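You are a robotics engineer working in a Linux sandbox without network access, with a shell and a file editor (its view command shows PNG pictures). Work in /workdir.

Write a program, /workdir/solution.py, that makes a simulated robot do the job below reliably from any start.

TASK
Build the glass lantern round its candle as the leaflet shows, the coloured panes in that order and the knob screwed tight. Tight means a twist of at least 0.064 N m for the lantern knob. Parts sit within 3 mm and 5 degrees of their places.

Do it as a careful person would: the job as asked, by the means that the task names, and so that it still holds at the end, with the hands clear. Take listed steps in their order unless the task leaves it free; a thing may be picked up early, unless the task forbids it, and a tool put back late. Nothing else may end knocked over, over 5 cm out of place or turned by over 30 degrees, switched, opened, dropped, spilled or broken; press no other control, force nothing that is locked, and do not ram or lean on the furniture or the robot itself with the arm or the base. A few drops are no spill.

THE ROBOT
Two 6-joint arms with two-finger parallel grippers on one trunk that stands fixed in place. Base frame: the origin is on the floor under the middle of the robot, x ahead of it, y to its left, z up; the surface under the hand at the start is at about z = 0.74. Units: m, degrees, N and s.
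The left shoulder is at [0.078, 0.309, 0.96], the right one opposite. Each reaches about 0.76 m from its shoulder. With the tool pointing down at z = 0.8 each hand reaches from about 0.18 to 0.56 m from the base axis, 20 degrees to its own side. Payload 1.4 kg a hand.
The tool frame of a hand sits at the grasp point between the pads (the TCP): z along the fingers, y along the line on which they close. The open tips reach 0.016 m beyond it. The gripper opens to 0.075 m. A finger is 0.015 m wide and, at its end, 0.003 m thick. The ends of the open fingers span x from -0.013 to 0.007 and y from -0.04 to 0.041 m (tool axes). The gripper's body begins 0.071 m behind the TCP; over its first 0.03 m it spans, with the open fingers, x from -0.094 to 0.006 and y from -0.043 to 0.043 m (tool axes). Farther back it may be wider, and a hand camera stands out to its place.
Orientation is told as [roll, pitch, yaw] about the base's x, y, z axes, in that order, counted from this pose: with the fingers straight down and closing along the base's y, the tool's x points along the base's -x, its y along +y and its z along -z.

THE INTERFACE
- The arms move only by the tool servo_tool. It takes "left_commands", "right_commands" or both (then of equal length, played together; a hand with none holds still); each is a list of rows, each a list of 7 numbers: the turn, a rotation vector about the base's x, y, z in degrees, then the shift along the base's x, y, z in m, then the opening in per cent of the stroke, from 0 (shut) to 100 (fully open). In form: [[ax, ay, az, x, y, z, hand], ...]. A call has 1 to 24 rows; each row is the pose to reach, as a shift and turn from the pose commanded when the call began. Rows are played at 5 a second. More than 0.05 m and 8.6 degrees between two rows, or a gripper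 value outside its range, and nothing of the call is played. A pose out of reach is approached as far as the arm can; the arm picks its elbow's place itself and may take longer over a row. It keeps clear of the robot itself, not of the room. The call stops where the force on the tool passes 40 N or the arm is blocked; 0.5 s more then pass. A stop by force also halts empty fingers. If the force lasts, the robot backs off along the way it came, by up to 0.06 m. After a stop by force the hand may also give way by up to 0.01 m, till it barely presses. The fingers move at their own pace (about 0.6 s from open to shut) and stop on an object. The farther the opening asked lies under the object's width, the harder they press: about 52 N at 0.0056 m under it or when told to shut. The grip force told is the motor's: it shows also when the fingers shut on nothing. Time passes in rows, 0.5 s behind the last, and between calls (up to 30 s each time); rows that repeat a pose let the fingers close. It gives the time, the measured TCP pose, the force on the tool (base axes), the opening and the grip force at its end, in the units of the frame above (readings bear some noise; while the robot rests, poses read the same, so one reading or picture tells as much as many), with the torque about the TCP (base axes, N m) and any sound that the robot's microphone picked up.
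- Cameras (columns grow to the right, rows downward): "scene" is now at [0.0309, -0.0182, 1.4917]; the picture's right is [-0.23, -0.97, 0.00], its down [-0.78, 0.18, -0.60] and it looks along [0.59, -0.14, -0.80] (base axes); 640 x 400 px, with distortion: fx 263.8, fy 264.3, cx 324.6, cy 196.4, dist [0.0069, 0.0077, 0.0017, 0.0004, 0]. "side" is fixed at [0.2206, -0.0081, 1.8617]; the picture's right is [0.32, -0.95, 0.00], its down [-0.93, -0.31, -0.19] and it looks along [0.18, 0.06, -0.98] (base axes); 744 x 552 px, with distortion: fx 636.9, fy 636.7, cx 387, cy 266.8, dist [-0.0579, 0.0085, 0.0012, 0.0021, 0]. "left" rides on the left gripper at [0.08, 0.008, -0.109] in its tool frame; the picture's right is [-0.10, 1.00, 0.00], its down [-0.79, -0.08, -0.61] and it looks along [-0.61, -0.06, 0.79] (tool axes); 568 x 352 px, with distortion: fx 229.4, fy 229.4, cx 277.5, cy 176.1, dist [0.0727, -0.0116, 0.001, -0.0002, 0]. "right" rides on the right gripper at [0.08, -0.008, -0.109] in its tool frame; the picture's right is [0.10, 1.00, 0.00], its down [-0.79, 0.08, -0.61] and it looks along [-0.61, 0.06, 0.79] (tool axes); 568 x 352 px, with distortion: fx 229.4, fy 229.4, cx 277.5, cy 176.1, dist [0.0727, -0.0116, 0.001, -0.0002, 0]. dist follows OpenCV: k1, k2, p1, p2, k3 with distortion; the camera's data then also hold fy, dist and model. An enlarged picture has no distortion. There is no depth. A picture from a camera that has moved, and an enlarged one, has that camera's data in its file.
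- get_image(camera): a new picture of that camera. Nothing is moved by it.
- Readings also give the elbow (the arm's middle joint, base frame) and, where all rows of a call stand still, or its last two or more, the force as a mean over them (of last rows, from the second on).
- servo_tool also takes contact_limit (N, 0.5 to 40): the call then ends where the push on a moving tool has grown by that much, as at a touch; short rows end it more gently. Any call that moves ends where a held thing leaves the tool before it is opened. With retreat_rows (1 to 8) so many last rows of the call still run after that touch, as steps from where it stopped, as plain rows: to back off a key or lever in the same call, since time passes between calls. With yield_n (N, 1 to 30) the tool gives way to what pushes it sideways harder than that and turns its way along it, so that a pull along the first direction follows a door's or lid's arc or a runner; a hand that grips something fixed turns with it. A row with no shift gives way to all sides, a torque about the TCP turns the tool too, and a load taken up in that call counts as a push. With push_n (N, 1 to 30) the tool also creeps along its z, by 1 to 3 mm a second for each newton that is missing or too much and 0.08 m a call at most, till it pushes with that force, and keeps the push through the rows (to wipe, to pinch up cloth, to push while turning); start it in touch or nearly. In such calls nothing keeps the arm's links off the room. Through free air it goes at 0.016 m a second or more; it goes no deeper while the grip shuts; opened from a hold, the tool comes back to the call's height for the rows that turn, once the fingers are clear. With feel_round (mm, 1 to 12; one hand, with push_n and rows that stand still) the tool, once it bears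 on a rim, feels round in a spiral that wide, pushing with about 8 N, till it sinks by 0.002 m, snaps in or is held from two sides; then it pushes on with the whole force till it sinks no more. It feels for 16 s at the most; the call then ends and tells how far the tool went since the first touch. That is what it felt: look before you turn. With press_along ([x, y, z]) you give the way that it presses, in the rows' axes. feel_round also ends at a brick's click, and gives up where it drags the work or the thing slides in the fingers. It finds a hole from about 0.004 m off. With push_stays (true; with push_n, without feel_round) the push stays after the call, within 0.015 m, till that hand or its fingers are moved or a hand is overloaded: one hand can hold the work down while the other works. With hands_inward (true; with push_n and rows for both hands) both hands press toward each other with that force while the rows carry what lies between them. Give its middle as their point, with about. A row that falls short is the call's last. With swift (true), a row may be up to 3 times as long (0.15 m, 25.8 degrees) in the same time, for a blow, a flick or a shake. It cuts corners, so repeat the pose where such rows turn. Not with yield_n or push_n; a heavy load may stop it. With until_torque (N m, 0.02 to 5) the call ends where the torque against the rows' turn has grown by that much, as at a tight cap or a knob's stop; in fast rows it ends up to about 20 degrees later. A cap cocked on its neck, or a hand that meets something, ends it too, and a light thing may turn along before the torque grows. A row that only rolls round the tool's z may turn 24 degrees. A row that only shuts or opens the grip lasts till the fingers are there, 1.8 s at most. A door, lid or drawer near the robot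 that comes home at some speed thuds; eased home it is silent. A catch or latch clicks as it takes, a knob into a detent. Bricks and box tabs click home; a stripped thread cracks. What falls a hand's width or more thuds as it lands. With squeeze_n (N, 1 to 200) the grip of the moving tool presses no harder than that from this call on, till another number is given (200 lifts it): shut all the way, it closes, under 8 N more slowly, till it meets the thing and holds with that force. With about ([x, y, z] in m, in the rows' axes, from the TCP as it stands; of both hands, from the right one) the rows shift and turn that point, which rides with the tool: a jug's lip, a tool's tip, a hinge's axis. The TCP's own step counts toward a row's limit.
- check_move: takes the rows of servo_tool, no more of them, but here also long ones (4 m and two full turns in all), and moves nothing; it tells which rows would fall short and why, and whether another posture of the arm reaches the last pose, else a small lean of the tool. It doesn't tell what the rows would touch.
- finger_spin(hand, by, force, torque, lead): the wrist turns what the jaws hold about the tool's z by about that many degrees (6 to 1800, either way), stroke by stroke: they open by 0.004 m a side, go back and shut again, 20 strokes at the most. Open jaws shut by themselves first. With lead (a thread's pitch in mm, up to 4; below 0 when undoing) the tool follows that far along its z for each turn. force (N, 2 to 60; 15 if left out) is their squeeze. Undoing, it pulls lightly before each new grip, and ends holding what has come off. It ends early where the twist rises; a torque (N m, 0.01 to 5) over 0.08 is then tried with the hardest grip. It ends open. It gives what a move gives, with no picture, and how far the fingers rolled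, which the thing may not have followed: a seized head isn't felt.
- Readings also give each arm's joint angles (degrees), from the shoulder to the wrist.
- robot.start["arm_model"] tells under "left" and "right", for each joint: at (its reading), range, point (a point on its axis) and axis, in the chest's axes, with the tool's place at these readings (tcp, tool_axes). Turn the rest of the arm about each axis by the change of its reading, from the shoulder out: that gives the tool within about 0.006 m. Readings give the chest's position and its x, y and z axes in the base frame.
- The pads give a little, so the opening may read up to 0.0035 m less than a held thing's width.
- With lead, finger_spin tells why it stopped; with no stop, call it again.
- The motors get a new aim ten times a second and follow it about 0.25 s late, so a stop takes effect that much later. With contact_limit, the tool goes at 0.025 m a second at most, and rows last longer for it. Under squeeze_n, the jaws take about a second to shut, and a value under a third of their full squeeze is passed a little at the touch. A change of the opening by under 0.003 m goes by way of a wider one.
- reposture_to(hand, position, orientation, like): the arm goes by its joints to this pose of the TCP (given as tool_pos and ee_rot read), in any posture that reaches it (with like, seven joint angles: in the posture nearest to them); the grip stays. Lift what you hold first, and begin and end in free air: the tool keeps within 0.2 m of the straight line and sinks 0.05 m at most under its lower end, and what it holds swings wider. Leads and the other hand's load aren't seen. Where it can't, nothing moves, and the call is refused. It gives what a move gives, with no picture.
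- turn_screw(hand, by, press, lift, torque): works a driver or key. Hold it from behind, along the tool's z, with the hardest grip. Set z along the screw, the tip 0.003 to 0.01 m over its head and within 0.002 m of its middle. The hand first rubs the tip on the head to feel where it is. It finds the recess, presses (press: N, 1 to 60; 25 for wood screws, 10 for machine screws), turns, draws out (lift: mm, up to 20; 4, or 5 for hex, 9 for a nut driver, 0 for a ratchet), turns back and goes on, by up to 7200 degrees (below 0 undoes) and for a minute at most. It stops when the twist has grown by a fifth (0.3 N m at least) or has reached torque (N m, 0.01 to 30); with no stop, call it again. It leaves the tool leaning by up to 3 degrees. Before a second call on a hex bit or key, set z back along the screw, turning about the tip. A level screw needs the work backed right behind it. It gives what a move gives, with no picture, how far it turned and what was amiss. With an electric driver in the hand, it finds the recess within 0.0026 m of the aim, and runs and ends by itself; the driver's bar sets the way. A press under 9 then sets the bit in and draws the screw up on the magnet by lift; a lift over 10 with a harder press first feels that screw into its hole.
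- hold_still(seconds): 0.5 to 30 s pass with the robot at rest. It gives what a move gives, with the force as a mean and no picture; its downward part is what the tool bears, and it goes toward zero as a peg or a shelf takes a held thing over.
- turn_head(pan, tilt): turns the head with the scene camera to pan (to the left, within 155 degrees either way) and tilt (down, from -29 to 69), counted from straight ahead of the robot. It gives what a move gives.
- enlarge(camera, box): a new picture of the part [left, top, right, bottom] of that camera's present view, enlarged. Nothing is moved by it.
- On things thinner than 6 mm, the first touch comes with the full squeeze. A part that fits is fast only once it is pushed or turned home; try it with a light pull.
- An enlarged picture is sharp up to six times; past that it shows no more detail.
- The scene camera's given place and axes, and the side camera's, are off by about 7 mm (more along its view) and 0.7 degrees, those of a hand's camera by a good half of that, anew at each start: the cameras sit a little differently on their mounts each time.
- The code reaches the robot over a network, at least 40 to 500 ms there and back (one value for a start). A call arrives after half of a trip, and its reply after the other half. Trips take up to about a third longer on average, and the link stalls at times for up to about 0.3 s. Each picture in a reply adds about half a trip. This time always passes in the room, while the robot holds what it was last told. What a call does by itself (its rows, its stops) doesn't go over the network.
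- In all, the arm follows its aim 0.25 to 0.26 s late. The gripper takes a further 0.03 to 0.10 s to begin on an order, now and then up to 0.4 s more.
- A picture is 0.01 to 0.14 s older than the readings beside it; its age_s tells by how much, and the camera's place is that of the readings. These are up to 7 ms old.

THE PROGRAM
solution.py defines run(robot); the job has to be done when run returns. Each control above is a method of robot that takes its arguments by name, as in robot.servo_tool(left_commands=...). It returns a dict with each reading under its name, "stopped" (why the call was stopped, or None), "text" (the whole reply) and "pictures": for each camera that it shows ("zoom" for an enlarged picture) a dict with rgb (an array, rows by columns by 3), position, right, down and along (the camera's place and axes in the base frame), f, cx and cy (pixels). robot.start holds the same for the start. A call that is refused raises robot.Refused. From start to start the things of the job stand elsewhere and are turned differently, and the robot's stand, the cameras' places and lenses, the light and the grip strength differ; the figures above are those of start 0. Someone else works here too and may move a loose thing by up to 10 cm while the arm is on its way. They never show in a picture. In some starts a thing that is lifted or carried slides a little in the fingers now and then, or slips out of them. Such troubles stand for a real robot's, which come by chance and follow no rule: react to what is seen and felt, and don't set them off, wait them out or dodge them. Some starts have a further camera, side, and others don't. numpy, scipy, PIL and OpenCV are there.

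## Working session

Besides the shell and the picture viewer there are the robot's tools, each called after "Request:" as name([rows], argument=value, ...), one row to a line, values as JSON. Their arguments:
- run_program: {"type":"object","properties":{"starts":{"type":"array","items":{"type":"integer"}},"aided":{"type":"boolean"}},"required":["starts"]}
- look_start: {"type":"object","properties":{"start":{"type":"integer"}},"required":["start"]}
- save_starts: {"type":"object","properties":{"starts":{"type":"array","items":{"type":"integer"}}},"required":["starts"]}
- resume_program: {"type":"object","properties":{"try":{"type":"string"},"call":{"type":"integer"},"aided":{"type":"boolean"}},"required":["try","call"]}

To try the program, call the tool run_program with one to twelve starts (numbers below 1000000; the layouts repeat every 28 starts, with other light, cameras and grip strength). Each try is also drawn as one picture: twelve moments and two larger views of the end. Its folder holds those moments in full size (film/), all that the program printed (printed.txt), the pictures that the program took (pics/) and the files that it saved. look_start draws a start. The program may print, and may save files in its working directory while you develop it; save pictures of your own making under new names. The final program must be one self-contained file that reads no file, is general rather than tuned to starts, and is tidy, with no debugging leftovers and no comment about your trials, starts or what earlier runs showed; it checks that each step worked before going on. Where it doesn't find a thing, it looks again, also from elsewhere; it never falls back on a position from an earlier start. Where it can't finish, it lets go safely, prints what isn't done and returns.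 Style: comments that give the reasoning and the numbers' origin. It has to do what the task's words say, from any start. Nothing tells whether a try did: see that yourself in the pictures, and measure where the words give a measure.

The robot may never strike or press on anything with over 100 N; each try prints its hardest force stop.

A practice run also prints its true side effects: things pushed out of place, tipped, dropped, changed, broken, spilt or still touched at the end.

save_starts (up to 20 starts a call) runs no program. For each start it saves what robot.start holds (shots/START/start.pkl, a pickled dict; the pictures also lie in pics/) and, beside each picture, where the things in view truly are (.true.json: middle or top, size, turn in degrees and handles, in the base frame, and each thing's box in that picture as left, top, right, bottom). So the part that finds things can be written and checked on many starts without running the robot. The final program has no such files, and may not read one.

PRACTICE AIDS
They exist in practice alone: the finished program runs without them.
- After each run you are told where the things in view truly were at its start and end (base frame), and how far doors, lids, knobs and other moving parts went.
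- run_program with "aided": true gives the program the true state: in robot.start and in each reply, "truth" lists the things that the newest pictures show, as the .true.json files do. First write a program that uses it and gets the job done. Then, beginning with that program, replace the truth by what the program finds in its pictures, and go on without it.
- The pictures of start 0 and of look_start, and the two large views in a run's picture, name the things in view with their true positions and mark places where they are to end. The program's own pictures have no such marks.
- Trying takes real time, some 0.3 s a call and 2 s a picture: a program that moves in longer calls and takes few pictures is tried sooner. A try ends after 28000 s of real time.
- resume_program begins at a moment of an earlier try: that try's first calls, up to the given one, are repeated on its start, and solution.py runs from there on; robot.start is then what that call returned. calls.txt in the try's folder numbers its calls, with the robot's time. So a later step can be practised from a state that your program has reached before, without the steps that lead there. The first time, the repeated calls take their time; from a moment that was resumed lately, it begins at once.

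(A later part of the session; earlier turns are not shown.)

```bash
cd /workdir; cat src/50_arm.py src/70_kit.py
```

```text
# ---------------------------------------------------------------- an arm

class Trouble(Exception):
    """A step did not go as meant."""


# Properties of this kind of arm, from comparing commands, readings and pictures.
PLAY = 0.165 * DEG                                    # the first joint's gear play, each way
STIFFNESS = np.array([80, 80, 80, 10, 10, 10])        # N m per radian
LAG = np.array([0.3, 0.8, 0.55, 0.45, 0.25, 0.15]) * DEG       # by friction, after a slow move
SCATTER = np.array([0.05, 0.15, 0.15, 0.1, 0.09, 0.1]) * DEG   # of where a joint comes to rest
SAG = np.array([0, 0.75, 1.2, 1.8, 3.5, 0]) * DEG     # of the links, per metre of the hand's lever
WANDER = np.array([0.07, 0.04, 0.04, 0.06, 0.06, 0.06]) * DEG  # what all that leaves unexplained
# Moves that surely get past friction and play: upward, and of the joints that don't pitch.
HOP = 25 * MM
SWING = np.array([0.8, 0, 0, 0, 1.2, 1.2]) * DEG


def eased(length):
    """Shares of a way of so many full rows, starting softly and dying away:
    soft joints ring after a sudden stop and then stick anywhere."""
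    for count in range(3, 999):
        rows = np.arange(count)
        steps = np.minimum(1, np.minimum(0.4 * 2.0 ** rows, 0.03 * 2.4 ** rows[::-1]))
        if steps.sum() >= length:
            return np.cumsum(steps) / steps.sum()


def resampled(path, marks, wanted):
    return np.stack([np.interp(wanted, marks, column) for column in np.transpose(path)], -1)


class Arm:
    """Postures and poses here are the true ones as far as they are known;
    only motors and command are in the robot's own terms."""

    def __init__(self, robot, belief, hand):
        self.robot, self.hand, self.reply = robot, hand, robot.start
        self.in_step = False
        self.motors = self.command = read_joints(robot.start, hand)
        self.lag = LAG.copy()
        self.forget_spot()
        self.slack = 0.0
        self.opening = self.width = STROKE
        self.load = None
        self.root = Frame(belief, None, pose(p=shoulder(hand)), spread((0.4, 0.8, 0.1), (11, 6, 6)))
        self.zero = Unknown(belief, np.zeros(6), np.array([0.6, 0.6, 0.6, 3, 3, 3]) * DEG)
        self.sag = Unknown(belief, SAG, 0.7 * SAG)
        self.wander = Unknown(belief, np.zeros(6), WANDER)
        self.mount = inv(forward(hand, self.motors)) @ camera_pose(robot.start["pictures"][hand])
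        self.camera = Frame(belief, self, self.mount, spread(0.35, 3))

    def forget_spot(self):
        """What makes up for friction is learnt anew at each spot."""
        self.trim = np.zeros(6)    # added to the commands of plain moves
        self.lead = np.zeros(6)    # the same for landings
        self.landings = np.zeros(6)
        self.pitch = None

    def error(self, q):
        """How far the links stand from the motors, and the levers of the hand's weight."""
        lever = levers(self.hand, q, np.array([-44, 0, -96]) * MM)    # about where that weight acts
        return self.zero.value + self.wander.value + self.sag.value * lever, lever

    @property
    def joints(self):
        return self.motors + self.error(self.motors + self.zero.value)[0] + self.slack * np.eye(6)[0]

    @property
    def stand(self):
        return self.root.value @ pose(p=-shoulder(self.hand))

    @property
    def pose(self):
        return self.frames(self.joints)[-1]

    def frames(self, q):
        return [self.stand @ F for F in link_frames(self.hand, q)]

    def posture(self, T):
        return inverse(self.hand, inv(self.stand) @ T)

    def room(self, q):
        return joint_room(q - self.zero.value)

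    def screws(self):
        """How the tool moves in the room with each joint."""
        return np.array([adjoint(F)[:, k] for F, k in zip(self.frames(self.joints), JOINT_AXES)]).T

    def sensitivity(self):
        J, screws = self.root.sensitivity(), self.screws()
        J[:, self.zero.slot] = J[:, self.wander.slot] = screws
        J[:, self.sag.slot] = screws * self.error(self.joints)[1]
        return J

    def note(self, reply):
        """Takes in a new reading. The first link stays behind until its play is used up."""
        self.reply, self.width, motors = reply, reply[self.hand + "_width"], read_joints(reply, self.hand)
        moved = motors - self.motors
        self.slack = np.clip(self.slack - moved[0], -PLAY, PLAY)
        self.motors = motors
        keep = np.exp(-norm(moved) / (25 * DEG) - min(abs(moved[0]) / DEG, 0.5))
        self.wander.reset(self.wander.value * keep, WANDER, keep)

    def play(self, commands, **options):
        """Plays joint commands as rows. None may be out of range: that would cut the call short."""
        commands = np.clip(commands, JOINT_MIN + DEG, JOINT_MAX - DEG)
        for some in np.split(commands, range(24, len(commands), 24)):
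            start, strain = forward(self.hand, self.command), self.command - self.motors
            rows = [np.r_[turn_vector(T[:3, :3] @ start[:3, :3].T) / DEG,
                          T[:3, 3] - start[:3, 3], 100 * self.opening / STROKE].tolist()
                    for T in forward(self.hand, some)]
            self.note(self.robot.servo_tool(**{self.hand + "_commands": rows}, **options))
            self.command, stopped = some[-1], self.reply["stopped"]
            if stopped or "out of reach" in self.reply["text"]:
                self.command, self.in_step = self.motors + (0 if stopped else strain), False
                raise Trouble(f"the {self.hand} arm {stopped or 'fell short'}")
            if self.load and not self.holds(self.load):
                raise Trouble(f"the {self.load.name} has left the fingers")

    def get_in_step(self):
        """Rows count from the robot's last aim, which is only guessed at the start
        and after a call was cut short. In free air, this sets it outright."""
        T = forward(self.hand, self.command)
        angles = Rotation.from_matrix(T[:3, :3] @ TOOL_DOWN).as_euler("xyz", degrees=True)
        with suppress(self.robot.Refused):
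            self.note(self.robot.reposture_to(hand=self.hand, position=T[:3, 3].tolist(), orientation=angles.tolist(),
                                              like=list(self.reply[self.hand + "_joint angles"])))
            self.in_step = True

    def rows(self, path, pace):
        """The path cut into rows; pace is the most that the tool goes in one."""
        path = resampled(path, np.arange(len(path)), np.arange(16 * len(path) - 15) / 16)
        T = forward(self.hand, path)
        # A row of 30 mm is paired with one of 7 degrees, which is inside the robot's limits.
        turns = norm(np.diff(T[:, :3, :3], axis=0), axis=(1, 2)) / np.sqrt(2) * 30 * MM / (7 * DEG)
        marks = np.r_[0, np.cumsum(np.maximum(norm(np.diff(T[:, :3, 3], axis=0), axis=1), turns))]
        return resampled(path, marks, eased(marks[-1] / pace) * marks[-1])

    def drive(self, path, pace):
        self.play(self.rows([self.command, *path], pace))

    def order(self, postures):
        """The command that would bring the arm to a posture if there were no friction."""
        if np.any(self.room(postures) < -2.9 * DEG):
            raise Trouble(f"out of the {self.hand} arm's reach")
        command = postures - self.error(postures)[0]
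        if self.load:
            centre = apply(self.load.value, self.load.shape.middle)
            command -= self.load.weight * levers(self.hand, postures, centre) / STIFFNESS
        return command

    def follow(self, path, pace=30 * MM):
        self.drive(self.order(np.array(path)) + self.trim, pace)

    def learn(self, posture, share):
        """Makes up in later commands for a share of what the last one fell short of the posture."""
        self.trim += share * (posture - self.joints).clip(-2 * DEG, 2 * DEG)

    def line(self, start, end):
        """Postures that take the tool straight from one pose to another."""
        twist = to_twist(inv(start) @ end)
        count = int(max(norm(twist[3:]) / (6 * MM), norm(twist[:3]) / (3 * DEG))) + 2
        return self.posture(np.array([start @ from_twist(twist * s) for s in np.linspace(0, 1, count)]))

    def glide(self, T, pace=10 * MM):
        self.follow(self.line(self.pose, T)[1:], pace)

    def pursue(self, T, pace=5 * MM):
        """Like glide, but it keeps the strain that is on the joints, so each call that falls short pushes harder."""
        self.drive(self.command + self.order(self.line(self.pose, T)[1:]) - self.order(self.joints), pace)

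    def miss(self, goal, point, slack):
        """How far point, a pose that rides with the tool, is from goal in units
        of slack, and how far it goes with each joint."""
        here = inv(self.pose @ point)
        return to_twist(here @ goal) / slack, adjoint(here) @ self.screws() / slack[:, None]

    def descent(self, point):
        """Turns of the pitching joints per metre that point sinks straight down. The tool
        pitches a little with it, so that none of the three is slow enough to stick. That
        pitch is kept for the spot, since the lag changes sides with a joint's direction."""
        J = jacobian(self.hand, self.joints, point[:3, 3])[3:, 1:4]
        outward = turn(UP * self.joints[0])[:, 0]
        pitches = np.linspace(-2, 2, 17)
        ways = np.linalg.solve([outward @ J, J[2], np.ones(3)], [0 * pitches, 0 * pitches - 1, pitches]).T
        if self.pitch is None:
            briskness = (np.abs(ways) * HOP / LAG[1:4]).min(1).clip(0, 3.5)
            self.pitch = np.argmax(briskness - 0.1 * np.abs(pitches))
        return np.r_[0, ways[self.pitch], 0, 0]

    def land(self, goal, point, slack):
        """Hops up and comes down with point on goal. Sticking joints make no small steps, but
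        the same way down repeats to some 0.5 mm. Joints 1, 5 and 6 swing back and forth at the
        top if that gains more than their scatter loses; else friction holds them still."""
        miss, J = self.miss(goal, point, slack)
        choices = []
        for moving in product((0, 1), [1], [1], [1], (0, 1), (0, 1)):
            step = np.linalg.lstsq(J * moving, miss, rcond=None)[0]
            choices.append((norm(miss - J @ step) ** 2 + norm(J * moving * SCATTER) ** 2, moving, step))
        _, moving, step = min(choices)
        end, swing, down = self.joints + step, SWING * moving, HOP * self.descent(point)
        self.lead = np.where(self.landings, self.lead, self.lag * np.sign(down + SWING))
        order = np.where(moving, self.order(end) + self.lead, self.command)
        rows = [*self.rows([self.command, order - down - swing], 15 * MM)]
        if swing.any():
            rows += [order - down - share * swing for share in (0.6, 0.25, 0.08, 0)]
        # The last rows let it creep to a halt before it is read.
        self.play([*rows, *self.rows([order - down, order], 4 * MM), order, order])
        if moving[0]:
            self.slack = -PLAY
        self.landings += moving
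        self.lead += moving / self.landings.clip(1.3, 3) * (end - self.joints).clip(-DEG, DEG)
        self.lag += 0.1 * ((self.lead * np.sign(down + SWING)).clip(0, 2 * LAG) - self.lag) * moving

    def dip(self, depth, point):
        self.drive([self.command + depth * self.descent(point)], 4 * MM)

    def grip(self, opening, **options):
        self.opening = min(opening, STROKE)
        self.play([self.command], **options)

    def holds(self, part):
        """The pads give, so the opening reads up to 3.5 mm under the width."""
        return max(part.width - 4.5 * MM, 1 * MM) < self.width < part.width + 2 * MM


# ---------------------------------------------------------------- the kit

IN_SLOT = spread((2, 0.2, 0.5), (1, 0.5, 0.3))    # how loosely a pane stands in its holder


class Part(Thing):
    """A thing that the hands move. Sizes go in as mm.

    width    between the fingers
    weight   in N, from how far the arm sags under it
    spots    where the pads may go, the best first
    marks    where it enters its sockets (x, y), and depth how far
    slack    how far it may be off and still enter: turns in degrees, shifts
    short    how high over its seat it is let go, because the fingers get no lower
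    """

    def __init__(self, belief, name, shape, width, weight, spots, depth=0, slack=(2, (0.9, 0.9, 2)),
                 marks=((0, 0),), sockets=(), short=0):
        super().__init__(belief, name, shape, sockets)
        self.width, self.opening, self.weight = width * MM, (width + 18) * MM, weight
        self.marks, self.depth, self.short = at_height(marks, 0), depth * MM, short * MM
        self.slack = spread(*slack) * [1, 1, 1 if shape.symmetry else 10, 1, 1, 1]
        choices = np.array([(*spot, tilt) for spot in spots for tilt in range(0, 81, 5)]) * [MM, MM, MM, DEG]
        self.grips = np.array([pose(turn([0, -tilt, 0]) @ TOOL_DOWN, spot) @ pose(p=-PAD)
                               for *spot, tilt in choices])
        # At a tilt of 15 degrees the hand's camera sees most; a low grip outlasts a slide.
        self.merits = 1 - np.abs(choices - [*choices[0, :3], 15 * DEG]) @ [2, 0, 12, 0.15]
        self.home = None                # the parent and the pose that it was taken from
        self.host = self.seat = None    # the thing that it goes into, and its pose there
        self.seated = False

    @property
    def held(self):
        return isinstance(self.parent, Arm)

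    @property
    def target(self):
        return self.host.pose @ self.seat

    def rests(self):
        """The ways in which it can be picked off the table: standing, or fallen on its side."""
        lying = pose(turn([0, 90 * DEG, 0]), (-self.shape.middle[2], 0, self.width / 2))
        return [np.eye(4)] * (self.shape.symmetry == 0 or self.width > 25 * MM) + [lying]


class Kit(Scene):
    """The lantern's parts, and finding them."""

    def __init__(self, robot):
        super().__init__(robot)
        belief, corners = self.belief, rectangle(PITCH)
        self.post_holder = Thing(belief, "post holder", block_shape(210, 52, 24),
                                 [(x, 0, 24) for x in (-81, -27, 27, 81)])
        self.pane_holder = Thing(belief, "pane holder", block_shape(170, 120, 28),
                                 [(x, y, 28) for y in (-47, 47) for x in (-60, -20, 20, 60)])
        # The base is taken by the wall between its recess and one of its sides.
        self.base = Part(belief, "base", base_shape(), 51.5, 1, [(0, 50, 24), (0, -50, 24)],
                         sockets=[(x, y, BASE_TOP) for x, y in [(0, 0), *corners]])
        self.cup = Part(belief, "cup", cup_shape(), 47, 0.6, [(0, 0, 24)], 16, sockets=[(0, 0, 32)], short=6)
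        self.candle = Part(belief, "candle", candle_shape(), 38, 0.7, [(0, 0, 48)], 27.5, (2, (1.3, 1.3, 2)))
        grooves = [(x, y, POST_TOP) for x, y in ((8, 0), (0, 8), (-8, 0), (0, -8))]
        self.posts = [Part(belief, f"post {k + 1}", post_shape(), 20, 0.4, [(0, 0, 112)], TENON,
                           (1.5, (0.9, 0.9, 2)), sockets=grooves + [(0, 0, POST_TOP + 10)]) for k in range(4)]
        self.panes = [Part(belief, colour + " pane", pane_shape(colour), PANE[1], 0.9,
                           [(0, 0, 95), (20, 0, 103), (30, 0, 108), (20, 0, 114)], 125,
                           ((1.2, 0.8, 0.5), (0.7, 0.5, 2)), [(-47, 0), (47, 0)])
                      for colour in ("blue", "green", "yellow", "red")]
        self.roof = Part(belief, "roof", roof_shape(), 33, 3, [(0, 0, 55)], 10, ((1, 1, 0.7), (1, 1, 2)),
                         corners, [(0, 0, STUD_TOP)])
        self.knob = Part(belief, "knob", knob_shape(), 28, 0.7, [(0, 0, 16)], STUD_TOP - CHIMNEY_TOP,
                         (2, (0.7, 0.7, 2)))
        for part in self.parts:
            part.host = self.roof if part is self.knob else self.base
        for part, z in ((self.cup, 10), (self.candle, 14.5), (self.roof, 151), (self.knob, CHIMNEY_TOP)):
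            part.seat = placed(0, 0, z * MM)
        for post, pane in zip(self.posts, self.panes):    # they lean, but their feet stay
            post.rattle, pane.rattle = spread(3, (0.5, 0.5, 0.2)), spread((2.5, 0.5, 1), (1.5, 1, 0.5))

    @property
    def parts(self):
        """In the leaflet's order."""
        return [self.cup, self.candle, *self.posts, *self.panes, self.roof, self.knob]

    def search(self, thing, rests=(np.eye(4),)):
        """Finds a thing with the head, else with each hand from over the table."""
        if self.find(thing, "scene", rests):
            return
        for arm, x in product(self.arms.values(), (0.5, 0.35)):
            focus = np.array([x, self.table[:, 1].mean() + 0.15 * SIDE[arm.hand], TABLE + 0.1])
            postures, eyes = self.viewpoints(arm, focus, 60 * MM)
            if len(postures) and not arm.load:
                self.travel(arm, postures[eyes[:, 2].argmax()])
                found = self.find(thing, arm.hand, rests)
                self.park(arm)
                if found:
                    return
        raise Trouble(f"the {thing.name} is not to be seen")

    def review(self):
        """Checks that what stands loose on the table is still in its place. Returns what isn't."""
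        loose = [thing for thing in (self.base, self.pane_holder, self.post_holder, *self.parts)
                 if thing.parent is None]
        known = [thing for thing in loose if thing.known]
        for thing, seen in zip(known, self.look("scene", known)):
            thing.known = seen or self.look("scene", [thing])[0] is not False
        return [thing for thing in loose if not thing.known]

    def survey(self):
        """Finds everything, the large things first, so that they aren't taken for small ones."""
        for arm in self.arms.values():
            self.park(arm)
        self.overview()
        for thing in (self.roof, self.base, self.pane_holder, self.post_holder):
            self.search(thing)
        for k, (post, pane) in enumerate(zip(self.posts, self.panes)):
            post.parent, pane.parent = self.post_holder, self.pane_holder
            post.reset(placed(post.parent.sockets[k, 0], 0, 9 * MM), spread((0.3, 0.3, 2), 0.5))
            pane.reset(placed(pane.parent.sockets[k, 0], 0, 8 * MM, 90 * DEG), IN_SLOT)
            post.known = pane.known = True
        for thing in (self.candle, self.cup, self.knob):
            self.search(thing)
        self.read_colours()
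        for arm in self.arms.values():
            self.calibrate(arm, self.base)
            self.park(arm)

    def read_colours(self):
        """Gives each pane the slot whose upper part shows most of its colour."""
        self.look("scene", self.panes)
        view = self.picture("scene", np.concatenate([pane.hull for pane in self.panes]))
        face = np.mgrid[-45:46:5, 0:1, 70:120:5].reshape(3, -1).T * MM
        slots = [view.index(view.pixels(apply(inv(self.cameras["scene"].pose) @ pane.pose, face)))
                 for pane in self.panes]
        votes = np.array([[view.mask(pane.shape.colour)[slot].mean() for slot in slots] for pane in self.panes])
        order = max(permutations(range(4)), key=lambda order: votes[range(4), order].sum())
        for pane, T in zip(self.panes, [self.panes[k].value for k in order]):
            pane.reset(T, IN_SLOT)
```

```bash
cd /workdir; cat src/60_scene.py
```

```text
# ---------------------------------------------------------------- the scene

class Thing(Frame):
    def __init__(self, belief, name, shape, sockets=()):
        super().__init__(belief, None, np.eye(4), np.zeros(6))
        self.name, self.shape = name, shape
        self.known = False
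        self.rattle = spread(2, 3)    # how far a nudge moves it on its parent
        count = shape.symmetry or 24
        self.turns = np.array([placed(0, 0, 0, 2 * np.pi * k / count) for k in range(count)])
        self.sockets = np.reshape(sockets, (-1, 3)) * MM    # where other parts enter it

    @property
    def hull(self):
        return apply(self.pose, self.shape.hull)

    def rides_on(self, arm):
        return self.parent is arm or isinstance(self.parent, Thing) and self.parent.rides_on(arm)

    def unsettle(self, degrees, mm):
        """Allows that it has turned and slid on its level so much."""
        root = adjoint(pose(self.pose[:3, :3].T)) * spread((0, 0, degrees), (mm, mm, 0))
        self.loosen(root @ root.T)

    def likest(self, T, other):
        """Of the poses that look like T, the one nearest to the other."""
        return max(T @ self.turns, key=lambda turned: (turned * other)[:3, :3].sum())

    def jolt(self):
        """Covariance of what a slide in the fingers or a nudge may do to its pose."""
        if isinstance(self.parent, Arm):
            root = adjoint(inv(self.value) @ pose(p=PAD)) * spread((1, 4, 1), (3, 0.7, 3))
            return root @ root.T + np.diag(spread(0, (0, 0, 8)) ** 2)
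        return np.diag((self.rattle if self.parent else spread((0, 0, 4), (5, 5, 0))) ** 2)


def way_out(start, scale, clearance, random):
    """The end of a 5 cm leg that gains room fastest, if start is tight: the hand strays by up to 10 mm."""
    room = clearance(start[None])[0]
    if room > 20 * MM:
        return start
    legs = random.normal(size=(300, len(start)))
    legs *= 50 * MM / norm(legs, axis=1)[:, None] / scale
    gains = np.min([(clearance(start + share * legs) - room) / share ** 0.5 for share in (0.25, 0.5, 1)], 0)
    return start + legs[gains.argmax()] * (gains.max() > 0)


def shortest_way(start, goal, scale, clearance, margin, random):
    """A few straight legs from start to goal, or None. scale turns the coordinates into
    metres. The way keeps margin clear, except where it leaves and nears its two ends."""
    ends = np.array([start, goal])
    at_ends = clearance(ends) - 2 * MM

    def spare(points):
        away = norm((points[:, None] - ends) * scale, axis=2)
        return clearance(points) - np.minimum(margin, (at_ends + 0.08 * away).min(1))

    def free(a, b):
        return spare(np.linspace(a, b, int(norm((b - a) * scale) / (10 * MM)) + 2)).min() >= 0

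    if free(start, goal):
        return ends
    count = 500
    nodes = start + random.uniform(-0.1, 1.1, (count, 1)).clip(0, 1) * (goal - start)
    nodes += random.normal(size=nodes.shape) * random.uniform(0.005, 0.12, (count, 1)) / scale
    nodes = np.r_[ends, nodes[spare(nodes) > 3 * MM][:120]]
    lengths = norm((nodes[:, None] - nodes) * scale, axis=2) + 0.03    # a corner costs 3 cm
    checked = set()
    for _ in range(700):
        before = dijkstra(lengths, indices=1, return_predecessors=True)[1]
        if before[0] < 0:
            break
        way = [0]
        while way[-1] != 1:
            way.append(before[way[-1]])
        for leg in zip(way, way[1:]):
            if leg not in checked and not free(*nodes[list(leg)]):
                lengths[leg] = lengths[leg[::-1]] = np.inf
                break
            checked.add(leg)
        else:
            return nodes[way]
    return None


class Scene:
    """The robot and the things round it: seeing them, and moving clear of them."""

    SEEN = 0.5    # a fit of the right thing has 0.6 to 0.95 of its samples on edges
    JOINT_SCALE = np.array([0.5, 0.4, 0.35, 0.25, 0.2, 0.12])    # metres moved per radian

    def __init__(self, robot):
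        self.robot, self.belief = robot, Belief()
        self.random = np.random.default_rng(0)
        self.lenses = robot.start["pictures"]
        self.arms = {hand: Arm(robot, self.belief, hand) for hand in SIDE}
        self.cameras = {hand: arm.camera for hand, arm in self.arms.items()}
        self.cameras["scene"] = Frame(self.belief, None, camera_pose(self.lenses["scene"]),
                                      spread(0.7, (7, 7, 10)))
        self.deck = block_shape(356, 900, 160)    # the arms' shelf, as check_move guards it
        self.leaflet = Thing(self.belief, "leaflet", leaflet_shape())

    @property
    def things(self):
        return [thing for thing in self.belief.unknowns if isinstance(thing, Thing) and thing.known]

    def other(self, arm):
        return self.arms["left" if arm.hand == "right" else "right"]

    # ------------------------------------------------------------ seeing

    def blinds(self, but=None, without=None):
        """A function that tells which points in the room are hidden from an eye.
        The glass is so dark that only other glass shows well through it."""
        solids = [(thing.shape, inv(thing.pose), 0.7 * MM) for thing in self.things
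                  if thing is not but and not (but and but.shape.glass and thing.shape.glass)]
        arms = [arm for arm in self.arms.values() if arm is not without]
        solids += [(finger_shape(arm.width), inv(arm.pose), 1.5 * MM) for arm in arms]
        balls = np.concatenate([link_balls(arm.frames(arm.joints)) for arm in arms]) * [1, 1, 1, 1.2]

        def hidden(eye, points):
            rays, centres = points - eye, balls[:, :3] - eye
            nearest = (rays @ centres.T / (rays ** 2).sum(1)[:, None]).clip(0, 1)
            through = norm(nearest[..., None] * rays[:, None] - centres, axis=2) < balls[:, 3]
            result = (through & (norm(centres, axis=1) > 30 * MM)).any(1)    # not its own housing
            for shape, into, grow in solids:
                result |= shape.hides(apply(into, eye), apply(into, points), grow)
            return result

        return hidden

    def picture(self, camera, focus, border=5 * MM):
        """An enlarged picture of the points in focus; None if they are out of view."""
        lens, points = self.lenses[camera], apply(inv(self.cameras[camera].pose), focus)
        points = points[points[:, 2] > 0.5 * norm(points, axis=1)]
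        if not len(points):
            return None
        size = np.array(lens["rgb"].shape[1::-1])
        flat = points[:, :2] / points[:, 2:]
        bulge = 1 + lens.get("dist", [0])[0] * (flat ** 2).sum(1, keepdims=True)
        pixels = flat * bulge * lens["f"] + [lens["cx"], lens["cy"]]
        scale = lens["f"] / points[:, 2].mean()
        low, high = np.clip([pixels.min(0) - border * scale, pixels.max(0) + border * scale], 0, size)
        if (high - low).min() < 4:
            return None
        # At most six times, and at most 4 pixels a millimetre: beyond, edges look rounded.
        half = size / 2 * np.clip(max(*(high - low + 4) / size, scale * MM / 4), 1 / 6, 1)
        middle = np.clip((low + high) / 2, half, size - half)
        box = np.rint(np.r_[middle - half, middle + half]).astype(int).tolist()
        return View(self.robot.enlarge(camera=camera, box=box)["pictures"]["zoom"])

    def try_fit(self, camera, view, thing, extra=0):
        frame, hidden = self.cameras[camera], self.blinds(thing)
        T = frame.pose
        return fit(thing.shape, view, inv(T) @ thing.pose, thing.doubt(frame) + extra,
                   lambda points: hidden(T[:3, 3], apply(T, points)), self.random)

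    def look(self, camera, things, focus=None):
        """Measures the things in one picture. Returns for each True, False
        (it isn't where it should be) or None (that place doesn't show)."""
        frame = self.cameras[camera]
        doubt = np.sqrt(np.trace(things[0].doubt(frame)[3:, 3:]))
        focus = np.concatenate([thing.hull for thing in things]) if focus is None else focus
        view = self.picture(camera, focus, 5 * MM + 1.5 * doubt)
        verdicts = []
        for thing in things:
            result = view and self.try_fit(camera, view, thing)
            if result and result.quality < 0.96:
                # It may have moved since it was last seen. That is believed if it
                # mends a good share of the samples that found no edge.
                moved = self.try_fit(camera, view, thing, thing.jolt())
                gain = min(0.08, 0.35 * (1 - result.quality)) + 4 / len(result.good)
                if moved and moved.quality > max(0.7, result.quality + gain):
                    thing.loosen(thing.jolt())
                    result = moved
            seen = result and bool(result.quality > self.SEEN)
            verdicts.append(seen if seen or (result and len(result.good) > 40) else None)
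            if verdicts[-1]:
                thing.observe(frame, result.pose, result.information)
        return verdicts

    def overview(self):
        """Finds the blue table and the leaflet on it."""
        whole = self.picture("scene", block_shape(800, 1100, 270).hull + [0.55, 0, TABLE])
        blue = cv2.morphologyEx(whole.mask("table").astype(np.uint8), cv2.MORPH_OPEN, np.ones((3, 3)))
        contours = cv2.findContours(blue, cv2.RETR_EXTERNAL, cv2.CHAIN_APPROX_SIMPLE)[0]
        if not contours:
            raise Trouble("no table in sight")
        largest = max(map(cv2.contourArea, contours))    # what stands on it may cut it in pieces
        pixels = np.concatenate([c[:, 0] for c in contours if cv2.contourArea(c) > 0.03 * largest])
        head = self.cameras["scene"].pose
        rays = np.c_[(pixels - whole.centre) / whole.f, np.ones(len(pixels))] @ head[:3, :3].T
        outline = head[:3, 3] + rays * (TABLE - head[2, 3]) / rays[:, 2:]
        self.table = cv2.boxPoints(cv2.minAreaRect(outline[:, :2].astype(np.float32)))
        # The leaflet is only kept clear of, so a rough place will do.
        for T in sweep(self.leaflet.shape, whole, head, np.eye(4), whole.mask("pale"), self.on_table)[:1]:
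            self.leaflet.value, self.leaflet.known = T, True

    def on_table(self, points):
        """How far inside the table's rim the points are."""
        sides = np.roll(self.table, -1, 0) - self.table
        inward = sides[:, ::-1] * [-1, 1] / norm(sides, axis=1)[:, None]
        return ((points[..., None, :2] - self.table) * inward).sum(-1).min(-1)

    def find(self, thing, camera, rests=(np.eye(4),)):
        """Searches the whole table for a thing, which may lie in any of the ways in rests."""
        before, thing.known, thing.parent = thing.pose, False, None
        view = self.picture(camera, np.c_[np.linspace(self.table, np.roll(self.table, 2, 0), 9).reshape(-1, 2),
                                          np.full(36, TABLE)], 20 * MM)
        if view is None:
            return False
        T = self.cameras[camera].pose
        wanted = view.mask(thing.shape.colour).astype(np.uint8)
        for known in self.things:
            if known.parent is not thing:
                outline = view.pixels(apply(inv(T), known.hull)).astype(np.int32)
                cv2.fillConvexPoly(wanted, cv2.convexHull(outline), 0)
        for rest in rests:
            for candidate in sweep(thing.shape, view, T, rest, wanted, self.on_table):
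                thing.reset(thing.likest(candidate, before), spread(0.05, 0.1))
                thing.unsettle(3, max(3, thing.shape.radius / 14 / MM))
                if self.look(camera, [thing])[0]:
                    thing.known = True
                    return True
        thing.value = before
        return False

    # ------------------------------------------------------------ moving

    def gaps(self, arm, postures, opening, load=None, alone=False):
        """For each posture, the least gap to anything else: of the arm's links, and of its fingers with
        the points of a load (in the tool's frame); alone, as if the other arm were out of the way."""
        frames = arm.frames(postures)
        links = link_balls(frames) + [0, 0, 0, 5 * MM]    # their corners stand out of the balls
        balls = [links, carried(frames[-1], finger_balls(opening))]
        if load is not None:
            balls.append(carried(frames[-1], np.c_[load, np.zeros(len(load))]))
        balls = np.concatenate(balls, 1)
        gaps = balls[..., 2] - TABLE
        solids = [(thing.shape, thing.pose) for thing in self.things if not thing.rides_on(arm)]
        for shape, T in solids + [(self.deck, placed(0, 0, TABLE))]:
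            near = norm(balls[..., :3] - apply(T, shape.middle), axis=-1) < shape.radius + balls[..., 3] + 0.06
            if near.any():
                gaps[near] = np.minimum(gaps[near], shape.distance(apply(inv(T), balls[near][:, :3])))
        if not alone:
            other = self.other(arm)
            frames = other.frames(other.joints)
            theirs = np.r_[link_balls(frames), carried(frames[-1], finger_balls(other.width)[::3])]
            apart = norm(balls[:, ::2, None, :3] - theirs[:, :3], axis=-1) - theirs[:, 3]
            # 25 mm more between the arms, or the robot's own guard would stop the move.
            gaps[:, ::2] = np.minimum(gaps[:, ::2], apart.min(-1) - 25 * MM)
        return np.stack([some.min(1) for some in np.split(gaps - balls[..., 3], [links.shape[1]], 1)], 1)

    def clearance(self, arm, postures, opening, load=None):
        """The least of the gaps; a joint's end counts like an obstacle, at 4 mm a degree."""
        return np.fmin(self.gaps(arm, postures, opening, load).min(1), (arm.room(postures) / DEG + 3) * 4 * MM)

    def travel(self, arm, posture):
        arm.order(posture)
        load = arm.load and apply(arm.load.value, arm.load.shape.hull)

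        def clearance(postures):
            return self.clearance(arm, postures, max(arm.width, arm.opening), load)

        ends = [way_out(end, self.JOINT_SCALE, clearance, self.random) for end in (arm.joints, posture)]
        for margin in np.array([25, 20, 15, 10, 6, 6]) * MM:
            way = shortest_way(*ends, self.JOINT_SCALE, clearance, margin, self.random)
            if way is not None:
                arm.forget_spot()
                arm.follow([*way, posture])
                arm.learn(posture, 0.7)
                return
        raise Trouble(f"no clear way for the {arm.hand} arm")

    def park(self, arm):
        """Folds the arm out to its own side, where it hides nothing from the head."""
        posture = np.array([60 * SIDE[arm.hand], -15, 10, -25, 0, 0]) * DEG
        if norm(arm.joints - posture) > 10 * DEG:
            self.travel(arm, posture)
        if not arm.in_step:
            arm.get_in_step()

    def viewpoints(self, arm, focus, margin):
        """Clear postures in which the hand's camera has the point before it, past
        the fingertips, and where the camera then is."""
        postures = self.random.uniform([-45, -30, -45, -110, -50, -70], [45, 60, 60, -10, 50, 70],
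                                       (20000, 6)) * DEG
        postures[:, 0] += np.arctan2(*(focus - shoulder(arm.hand))[1::-1])
        cameras = arm.frames(postures)[-1] @ arm.camera.value
        x, y, z = np.einsum("nij,ni->jn", cameras[:, :3, :3], focus - cameras[:, :3, 3])
        fitting = np.flatnonzero((np.abs(z - 0.27) < 0.1) & (np.abs(x) < 0.4 * z)
                                 & (np.abs(y + 0.42 * z) < 0.12 * z))[:200]
        fitting = fitting[self.clearance(arm, postures[fitting], STROKE) > margin]
        return postures[fitting], cameras[fitting, :3, 3]

    def watch(self, arm, points, doubts, slack):
        """Puts a hand where its camera tells most about the points. doubts are their
        covariances, and slack takes an error into units of what is allowed."""
        hidden = self.blinds(without=arm)
        postures, eyes = self.viewpoints(arm, points.mean(0), 30 * MM)
        merits = []
        for posture, eye in zip(postures, eyes):
            rays = (points - eye) / norm(points - eye, axis=1)[:, None]
            # A picture places a point to about 0.2 mm across the line of sight.
            told = (np.eye(3) - rays[:, None] * rays[..., None]) / (0.2 * MM) ** 2
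            gain = (doubts - inv(inv(doubts) + told))[~hidden(eye, points - 15 * MM * rays)].sum(0)
            merits.append(np.trace(slack @ gain @ slack.T) / (1 + 0.05 * norm(posture - arm.joints))
                          / (1 + norm(points.mean(0) - eye)))
        for k in np.argsort(merits)[:-4:-1]:
            with suppress(Trouble):    # there may be no way to the best one
                if merits[k]:
                    self.travel(arm, postures[k])
                    return True
        return False

    def calibrate(self, arm, thing):
        """Looks at one thing from postures as unlike as can be, which tells the joints' errors apart."""
        used = []
        for margin in (60 * MM, 35 * MM, 35 * MM):
            postures, _ = self.viewpoints(arm, thing.hull.mean(0), margin)
            if len(postures):
                unlike = norm(postures[:, None] - used, axis=2).min(1) if used else -norm(postures[:, 4:], axis=1)
                used.append(postures[unlike.argmax()])
                self.travel(arm, used[-1])
                self.look(arm.hand, [thing])
```

```bash
cd /workdir; cat src/90_job.py
```

```text
# ---------------------------------------------------------------- the job

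TIGHT = 0.064    # N m, as the task says


class Job(Planner):

    # ------------------------------------------------------------ taking and setting down

    def close_in(self, arm, part, grip):
        """Gets the open fingers round the part. Someone may move it at any time, so the last act is a look."""
        slack = spread(3, (2.5, 2, 2.5))
        for count in range(7):
            if not self.look(arm.hand, [part])[0]:
                raise Trouble(f"the {part.name} is not where it was")
            if norm(arm.miss(part.pose @ grip, np.eye(4), slack)[0]) < 1.2 + 0.2 * count:
                return
            arm.land(part.pose @ grip, np.eye(4), slack)
        raise Trouble(f"the fingers do not get round the {part.name}")

    def take(self, part, ease, arm, grip):
        if ease <= 0:
            raise Trouble(f"neither hand can take the {part.name} to its place")
        if part.parent is None or part.parent is not part.host:
            part.home = part.parent, part.value
        self.park(self.other(arm))
        arm.opening = part.opening
        self.travel(arm, arm.posture(stand_off(part.pose @ grip)))
        part.unsettle(1, 1)
        if not self.look(arm.hand, [part])[0]:
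            raise Trouble(f"the {part.name} is not where it was")
        arm.glide(part.pose @ grip)
        self.close_in(arm, part, grip)
        arm.grip(0, squeeze_n=200)
        if not arm.holds(part):
            raise Trouble(f"the fingers missed the {part.name}")
        arm.load = part
        part.ride_on(arm)
        part.loosen(np.diag(spread(1, 1) ** 2))
        return arm

    def lift(self, arm, height):
        goal = shifted(arm.pose, height * UP)
        for _ in range(3):    # friction and the load take up part of the first try
            if goal[2, 3] - arm.pose[2, 3] > 12 * MM:
                arm.pursue(goal, 8 * MM)

    def lift_clear(self, arm, part):
        over_seat = norm((self.goal(part)[0] - part.pose)[:2, 3]) < 30 * MM
        self.lift(arm, part.depth + HOP - self.height(part) if over_seat else TABLE + 55 * MM - part.pose[2, 3])

    def carry(self, arm, part, T=None):
        """Takes the held part over its seat, or over T; returns that pose, turned as suits the hand best."""
        for camera in ("scene", arm.hand):
            self.look(camera, [part])
        self.park(self.other(arm))
        grip = inv(part.value)
        # The fingers' clearance is judged 3 mm higher, since the grip is only that near to the plan.
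        ease = self.setting_ease(arm, part, shifted(grip, 3 * MM * UP)[None], T)[:, 0]
        if ease.max() <= -0.1:
            raise Trouble(f"the {part.name} is held so that its place is out of reach")
        poses, height = (part.target @ part.turns, part.depth) if T is None else (T @ part.turns, 0)
        T = poses[self.best_turn(arm, poses @ grip, ease)]
        self.travel(arm, arm.posture(shifted(T, (height + HEADROOM - 5 * MM) * UP) @ grip))
        part.loosen(part.jolt() / 9)
        return T

    def lower(self, arm, part, T):
        """Lowers the part to T or until it stops. Each stall presses about 4 N harder."""
        stalls = 0
        while (before := (inv(T) @ part.pose)[2, 3]) > 2 * MM and stalls < 2:
            step = min(25 * MM, before + 2 * MM)
            arm.pursue(T @ placed(0, 0, before - step) @ inv(part.value))
            stalls += before - (inv(T) @ part.pose)[2, 3] < step / 3
        if before > 15 * MM:    # less may be an unseen slide in the fingers
            raise Trouble(f"the {part.name} jams")

    def let_go(self, arm, part, host):
        arm.forget_spot()
        arm.glide(arm.pose)    # takes the strain off, or the hand would spring aside
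        arm.load = None
        part.ride_on(host)
        arm.grip(part.opening)
        if host:    # it may sink the rest of the way, or stick
            sink = self.height(part) / 2
            part.value = part.value @ placed(0, 0, -sink)
            part.loosen(np.diag(spread(1, (1, 1, 1 + abs(sink) / MM)) ** 2))
        else:
            part.reset(standing([spot_of(part)])[0], spread(0.05, 0.1))
            part.unsettle(2, 3)
        arm.glide(stand_off(arm.pose))

    def put_down(self, arm, part, T):
        T = self.carry(arm, part, T)
        self.look(arm.hand, [part])
        self.lower(arm, part, T)
        self.let_go(arm, part, None)
        if not self.look(arm.hand, [part])[0]:
            raise Trouble(f"the {part.name} is not where it was put")

    # ------------------------------------------------------------ fitting a part

    def goal(self, part):
        """The part's seat as its sockets really stand, and the things that bear them."""
        T, mouths = part.target, part.marks + part.depth * UP
        bearers = [part.host] + [other for other in self.parts if other.seated and other is not part]
        sockets = [(thing, point) for thing in bearers for point in apply(inv(T) @ thing.pose, thing.sockets)]
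        guides, points = zip(*[min(sockets, key=lambda socket: norm(socket[1] - mouth)) for mouth in mouths])
        gaps = points - mouths
        yaw = np.cross(part.marks, gaps)[:, 2].sum() / ((part.marks ** 2).sum() + 1e-9)
        return T @ placed(*gaps.mean(0), yaw), list(guides)

    def height(self, part):
        return (inv(self.goal(part)[0]) @ part.pose)[2, 3]

    def entered(self, part):
        """Whether the part is in its sockets, however little."""
        T = inv(self.goal(part)[0]) @ part.pose
        return (norm(T[:2, 3]) < 10 * MM and T[2, 2] > np.cos(10 * DEG)
                and -5 * MM < T[2, 3] < part.depth - min(3 * MM, part.depth / 6))

    def misplaced(self, part):
        """How far the part is from its seat, as a share of the task's 3 mm and 5 degrees."""
        T = inv(part.likest(part.target, part.pose)) @ part.pose
        angles = turn_vector(T[:3, :3])[:3 if part.shape.symmetry else 2]
        return max(norm(apply(T, part.shape.middle) - part.shape.middle) / (3 * MM), norm(angles) / (5 * DEG))

    def sight(self, part, cameras, strict=True):
        """Looks at the part and at what it goes into."""
        goal, guides = self.goal(part)
        things = list(dict.fromkeys([part.host.parent or part.host, *guides, part]))
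        focus = np.r_[part.hull, apply(goal, part.shape.hull), part.host.hull]
        verdicts = np.array([self.look(camera, things, focus) for camera in cameras], object)
        for thing, seen in ((part.host, verdicts[:, :-1]), (part, verdicts[:, -1])):
            if strict and False in seen and True not in seen:
                raise Trouble(f"the {thing.name} is not where it should be")
        if strict and part.host is self.roof and not self.sits(self.roof):
            self.roof.seated = False
            raise Trouble("the roof has come off its pins")

    def measure(self, arm, part):
        """Looks at the held part and its sockets, with the other hand from further
        places, until the doubt is well under the slack."""
        other = self.other(arm)
        for count in range(3):
            self.sight(part, [arm.hand, "scene", other.hand])
            goal, guides = self.goal(part)
            to_tips = [goal[:3, :3] @ adjoint(pose(p=-tip))[3:] for tip in part.marks]
            doubts = np.array([A @ part.doubt(guide) @ A.T for A, guide in zip(to_tips, guides)])
            slack = goal[:3, :3].T / part.slack[3:, None]
            worst = np.sqrt(np.diagonal(slack @ doubts @ slack.T, 0, 1, 2).max())
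            mouths = apply(goal, part.marks + part.depth * UP)
            if worst < 0.6 or count == 2 or not self.watch(other, mouths, doubts, slack):
                break

    def hover(self, arm, part, offset, slack, tries):
        """Lands the part at the offset from the mouths of its sockets until it is within slack, or touches."""
        def aim():
            return self.goal(part)[0] @ pose(p=offset + part.depth * UP), part.value, slack

        for count in range(tries):
            arm.land(*aim())
            if self.height(part) < part.depth + 0.3 * MM:
                return
            if norm(arm.miss(*aim())[0]) < 1.3 + count / tries:
                self.sight(part, [arm.hand, "scene", self.other(arm).hand])
                if norm(arm.miss(*aim())[0]) < 1 + count / tries:
                    return

    def enter(self, arm, part):
        """Pecks at the sockets until the part goes in. A peck that misses presses with
        only 3 N, and shows as a part that has not sunk."""
        part.seat = inv(part.host.pose) @ self.carry(arm, part)
        part.host.unsettle(0.3, 0.5)
        self.sight(part, ["scene", arm.hand])
        # The first landing may be several millimetres out, so it stays well clear.
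        self.hover(arm, part, (HEADROOM - HOP) * UP, part.slack * [4, 4, 4, 4, 4, 1.5], 4)
        for attempt in range(12):
            self.measure(arm, part)
            # Should the aim be off by a steady amount, later tries go round about it.
            aside = circle(5)[2 * attempt % 5] * part.slack[3:5] * (attempt > 1)
            self.hover(arm, part, np.r_[aside, 4 * MM], part.slack, 8)
            arm.dip(13 * MM, part.value)
            if self.height(part) < part.depth + 2 * MM:    # a slide in the fingers reads like that too
                part.loosen(part.jolt() / 36)
                self.sight(part, [arm.hand, "scene", self.other(arm).hand], strict=False)
                if self.entered(part):
                    return
            arm.dip(-HOP, part.value)
            for thing in (part, *self.goal(part)[1]):
                thing.loosen(thing.jolt() / 100)
        raise Trouble(f"the {part.name} does not go in")

    def screw(self, arm, knob):
        """Turns the knob down stroke by stroke, with the hand swinging round it. The fingers are the
        torque limit: they slip at about 0.01 N m per newton of squeeze, so nothing is forced."""
        grip, facing = inv(knob.value), heading(knob.pose)
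        grip[:3, 3] += apply(knob.grips[0], PAD) - apply(grip, PAD)    # undoes any slide

        def tools(yaws, press=0):
            return np.array([placed(*knob.pose[:3, 3] - press * UP, facing + yaw) @ grip for yaw in yaws])

        def reach(limit):
            yaws = np.linspace(0, limit, 16)
            postures = arm.posture(tools(yaws))
            clear = ((arm.room(postures) > min(8 * DEG, arm.room(postures[0]) / 2))
                     & (self.clearance(arm, postures, STROKE) > 3 * MM))
            return yaws[np.cumprod(clear[1:]).sum()]

        def swing(start, end, press=0):
            """Returns the twist that is felt at its end."""
            arm.follow(arm.posture(tools(np.linspace(start, end, 30), press)), 24 * MM)
            return arm.reply[arm.hand + "_ft_torque"][2]

        def shut(squeeze):
            for _ in range(3):
                slack = spread(5, 3.5)
                if norm(arm.miss(tools([first])[0], np.eye(4), slack)[0]) > 1.5:
                    arm.land(tools([first])[0], np.eye(4), slack)
            arm.grip(0, squeeze_n=squeeze)
            if not arm.holds(knob):
                raise Trouble("the fingers missed the knob")

        self.park(self.other(arm))
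        first, last = reach(75 * DEG), reach(-75 * DEG)
        arm.load = None
        knob.ride_on(self.roof)
        arm.forget_spot()
        arm.grip(0, squeeze_n=10)
        swing(0, last, 2 * MM)    # the thread takes before the fingers first open
        twists = [0, 0]
        for _ in range(int(3600 * DEG / max(first - last, 30 * DEG))):    # it needs six turns
            arm.grip(knob.opening + 8 * MM)
            friction = abs(swing(last, first))    # the joints' own share of the reading
            arm.learn(arm.posture(tools([first])[0]), 0.5)
            self.roof.unsettle(1, 2)
            knob.loosen(np.diag(spread(0.3, (0.1, 0.1, 0.7)) ** 2))
            self.sight(knob, [arm.hand, "scene"])
            if min(twists[-2:]) > 2 * TIGHT:
                swing(first, 0)
                if self.height(knob) > 2 * MM:
                    raise Trouble("the knob jams on its thread")
                return
            shut(26 if self.height(knob) < 0.45 * MM or max(twists[-2:]) > TIGHT else 10)
            twists.append(swing(first, last, 2 * MM) - friction)
        raise Trouble("the knob does not get tight")

    def insert(self, arm, part):
        if not self.entered(part):
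            self.enter(arm, part)
        part.seat = part.likest(part.seat, inv(part.host.pose) @ part.pose)
        if part is self.knob:
            self.screw(arm, part)
        else:
            self.lower(arm, part, shifted(part.target, part.short / 2 * UP))
        self.let_go(arm, part, part.host)
        part.host.unsettle(0.3, 0.5)
        self.sight(part, self.cameras)
        if not self.sits(part):
            raise Trouble(f"the {part.name} does not sit right")

    def sits(self, part):
        """Whether it is right down. Posts and panes may lean until the roof gathers them."""
        return self.entered(part) and self.height(part) < 3 * MM and self.misplaced(part) < 2

    def put_back(self, arm, part):
        """Returns the held part to where it was taken from, or else to a free spot."""
        host, T = part.home
        if host is None:
            spots = [T] * self.vacant(part, T) + [*self.free_spots(part, [spot_of(self.base)])]
            grip = inv(part.value)[None]
            self.put_down(arm, part, next((T for T in spots if self.setting_ease(arm, part, grip, T).max() > 0), T))
            return
        meant = part.host, part.seat, part.depth
        part.host, part.seat, part.depth = host, T, host.sockets[0, 2] - T[2, 3]
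        try:
            self.insert(arm, part)
        finally:
            part.host, part.seat, part.depth = meant

    # ------------------------------------------------------------ making room

    def set_aside(self, part, way, least):
        """Moves the part to a better spot on the table, if there is one with more than the least ease."""
        ease, T = self.plan_aside(part, way)
        if ease > least:
            arm = self.take(part, *self.plan(part, T))
            self.lift(arm, 35 * MM)
            self.put_down(arm, part, T)
        return ease > least

    def shift_base(self, way):
        """Draws the base along the way, lifting a little so as not to add to its friction."""
        base = self.base
        arm = self.take(base, *self.handle(way))
        smooth = (np.r_[way[2:], way[-1:]] + way[1:] + way[:-1]) / 3
        for k, T in enumerate(standing([*smooth, *[way[-1]] * 6])):
            if k > len(smooth) and norm((T - base.pose)[:2, 3]) < 3 * MM:
                break
            arm.pursue(shifted(T, 1 * MM * UP) @ inv(base.value), 4 * MM)
            base.loosen(np.diag(spread(1, 1) ** 2))
            if self.look(arm.hand, [base])[0] is False:
                raise Trouble("the base does not follow the hand")
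        self.let_go(arm, base, None)
        if not any([self.look(camera, [base])[0] for camera in (arm.hand, "scene")]):
            raise Trouble("the base is not where it was put")

    def make_room(self):
        """Moves the empty base to where the hands reach over all its sides."""
        self.share_out_corners()
        self.share_out_sides(0)
        for enough in (EASY, EASY / 2, EASY / 2):    # a move may end worse than planned
            way, met = self.plan_station(enough)
            if way is None or not all(self.set_aside(part, way, 0) for part in met):
                return
            self.shift_base(way)
            self.share_out_corners()

    def fetch_nearer(self, part):
        """Sets a loose part elsewhere if it would be hard to fit from where it stands when its turn comes."""
        with self.supposing():
            self.build_in_thought(self.parts[:self.parts.index(part)], 1)
            ease = self.plan(part)[0]
        if part.parent is None and part not in self.posts and ease < EASY / 3:
            self.set_aside(part, [spot_of(self.base)], max(2 * ease, 0))

    # ------------------------------------------------------------ when things go wrong

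    def draw_back(self, arm):
        """Takes the hand out of whatever it was doing."""
        part = arm.load
        if part is self.base:
            self.let_go(arm, part, None)
        elif part:
            self.lift_clear(arm, part)
        elif arm.pose[2, 3] < TABLE + 0.3:
            arm.forget_spot()
            arm.glide(arm.pose)
            arm.grip(arm.opening or arm.width + 18 * MM)
            for T in (stand_off(arm.pose), shifted(stand_off(arm.pose), 50 * MM * UP)):
                if arm.room(arm.posture(T)) > 0 and self.clearance(arm, arm.joints[None], arm.opening) < 30 * MM:
                    arm.glide(T)

    def locate(self, part):
        """Finds a part that has been handled: where it was last seen, fallen back, in its seat, or anywhere."""
        places = [(part.parent, part.value)] if part.known else []
        for k, (parent, T) in enumerate(places + [part.home, (part.host, part.seat)]):
            part.parent, part.known = parent, True
            part.reset(T, spread(0.5, 0.5))
            part.loosen(part.jolt())
            if self.look("scene", [part])[0]:
                if k < len(places) or parent is None or norm((inv(T) @ part.value)[:2, 3]) < 4 * MM:
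                    return
        self.search(part, part.rests())

    def recover(self):
        """Gets the hands clear and finds out anew how things stand."""
        for arm in self.arms.values():
            if arm.load and not arm.holds(arm.load):
                arm.load.ride_on(None)
                arm.load.known, arm.load = arm.load is self.base, None
            self.draw_back(arm)
        for thing in self.review():    # before the arms sweep past it, if it shows
            if thing not in self.posts + self.panes:
                self.find(thing, "scene")
        for arm in self.arms.values():
            self.park(arm)
        lost = self.review()
        handled = [part for part in self.parts if part.home and not part.seated and not part.held]
        for thing in lost:
            if thing not in handled:
                self.search(thing)
        for part in handled:
            self.locate(part)
            part.seated = part is not self.knob and self.sits(part)

    def free_hands(self, but=None):
        for arm in self.arms.values():
            if arm.load not in (None, but):
                self.put_back(arm, arm.load)

    # ------------------------------------------------------------ the steps

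    def fit_part(self, part):
        if self.review():
            raise Trouble("something has been moved")
        if not part.held:
            if part is self.cup and part.parent is None:
                self.make_room()
            if part is self.posts[0]:    # the posts may bar the way to it
                self.fetch_nearer(self.knob)
            if part is self.panes[0] and part.parent is not self.base:
                self.share_out_sides(self.best_ring()[1])
            self.fetch_nearer(part)
            arm = self.take(part, *self.plan(part))
            if part is not self.knob or not self.entered(part):    # on its thread it would lift the roof
                self.lift_clear(arm, part)
        self.insert(part.parent, part)
        part.seated = True

    @property
    def undone(self):
        return [part for part in self.parts if not part.seated]

    def persist(self):
        """Fits part after part, and tries again where that fails. After two tries with one grip, it takes
        another. The cup is always put back, since the base can only be moved while it is empty."""
        setbacks, shaken = Counter(), False
        while self.undone:
            part = self.undone[0]
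            try:
                if shaken:
                    self.recover()
                    self.free_hands(but=part if setbacks[part] % 2 and part is not self.cup else None)
                else:
                    self.fit_part(part)
                shaken = False
            except self.mishaps as trouble:
                print(f"At the {part.name}: {trouble}.")
                setbacks[part], shaken = setbacks[part] + 1, True
                part.merits *= self.random.uniform(0.95, 1.05, len(part.merits))
                if setbacks[part] == 10:
                    raise Trouble(f"the {part.name} could not be fitted") from trouble

    def build(self):
        self.mishaps = Trouble, self.robot.Refused
        try:
            try:
                self.survey()
            except self.mishaps:
                self.survey()
            self.persist()
        except self.mishaps as trouble:
            print(f"Giving up: {trouble}.")
            with suppress(*self.mishaps):
                if any(arm.load for arm in self.arms.values()):
                    self.recover()
                    self.free_hands()
        for arm in self.arms.values():
            with suppress(*self.mishaps):
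                self.draw_back(arm)
                self.park(arm)
        names = ", ".join(part.name for part in self.undone)
        print(f"Not fitted: {names}." if names else "The lantern is built and its knob is tight.")


def run(robot):
    Job(robot).build()
```

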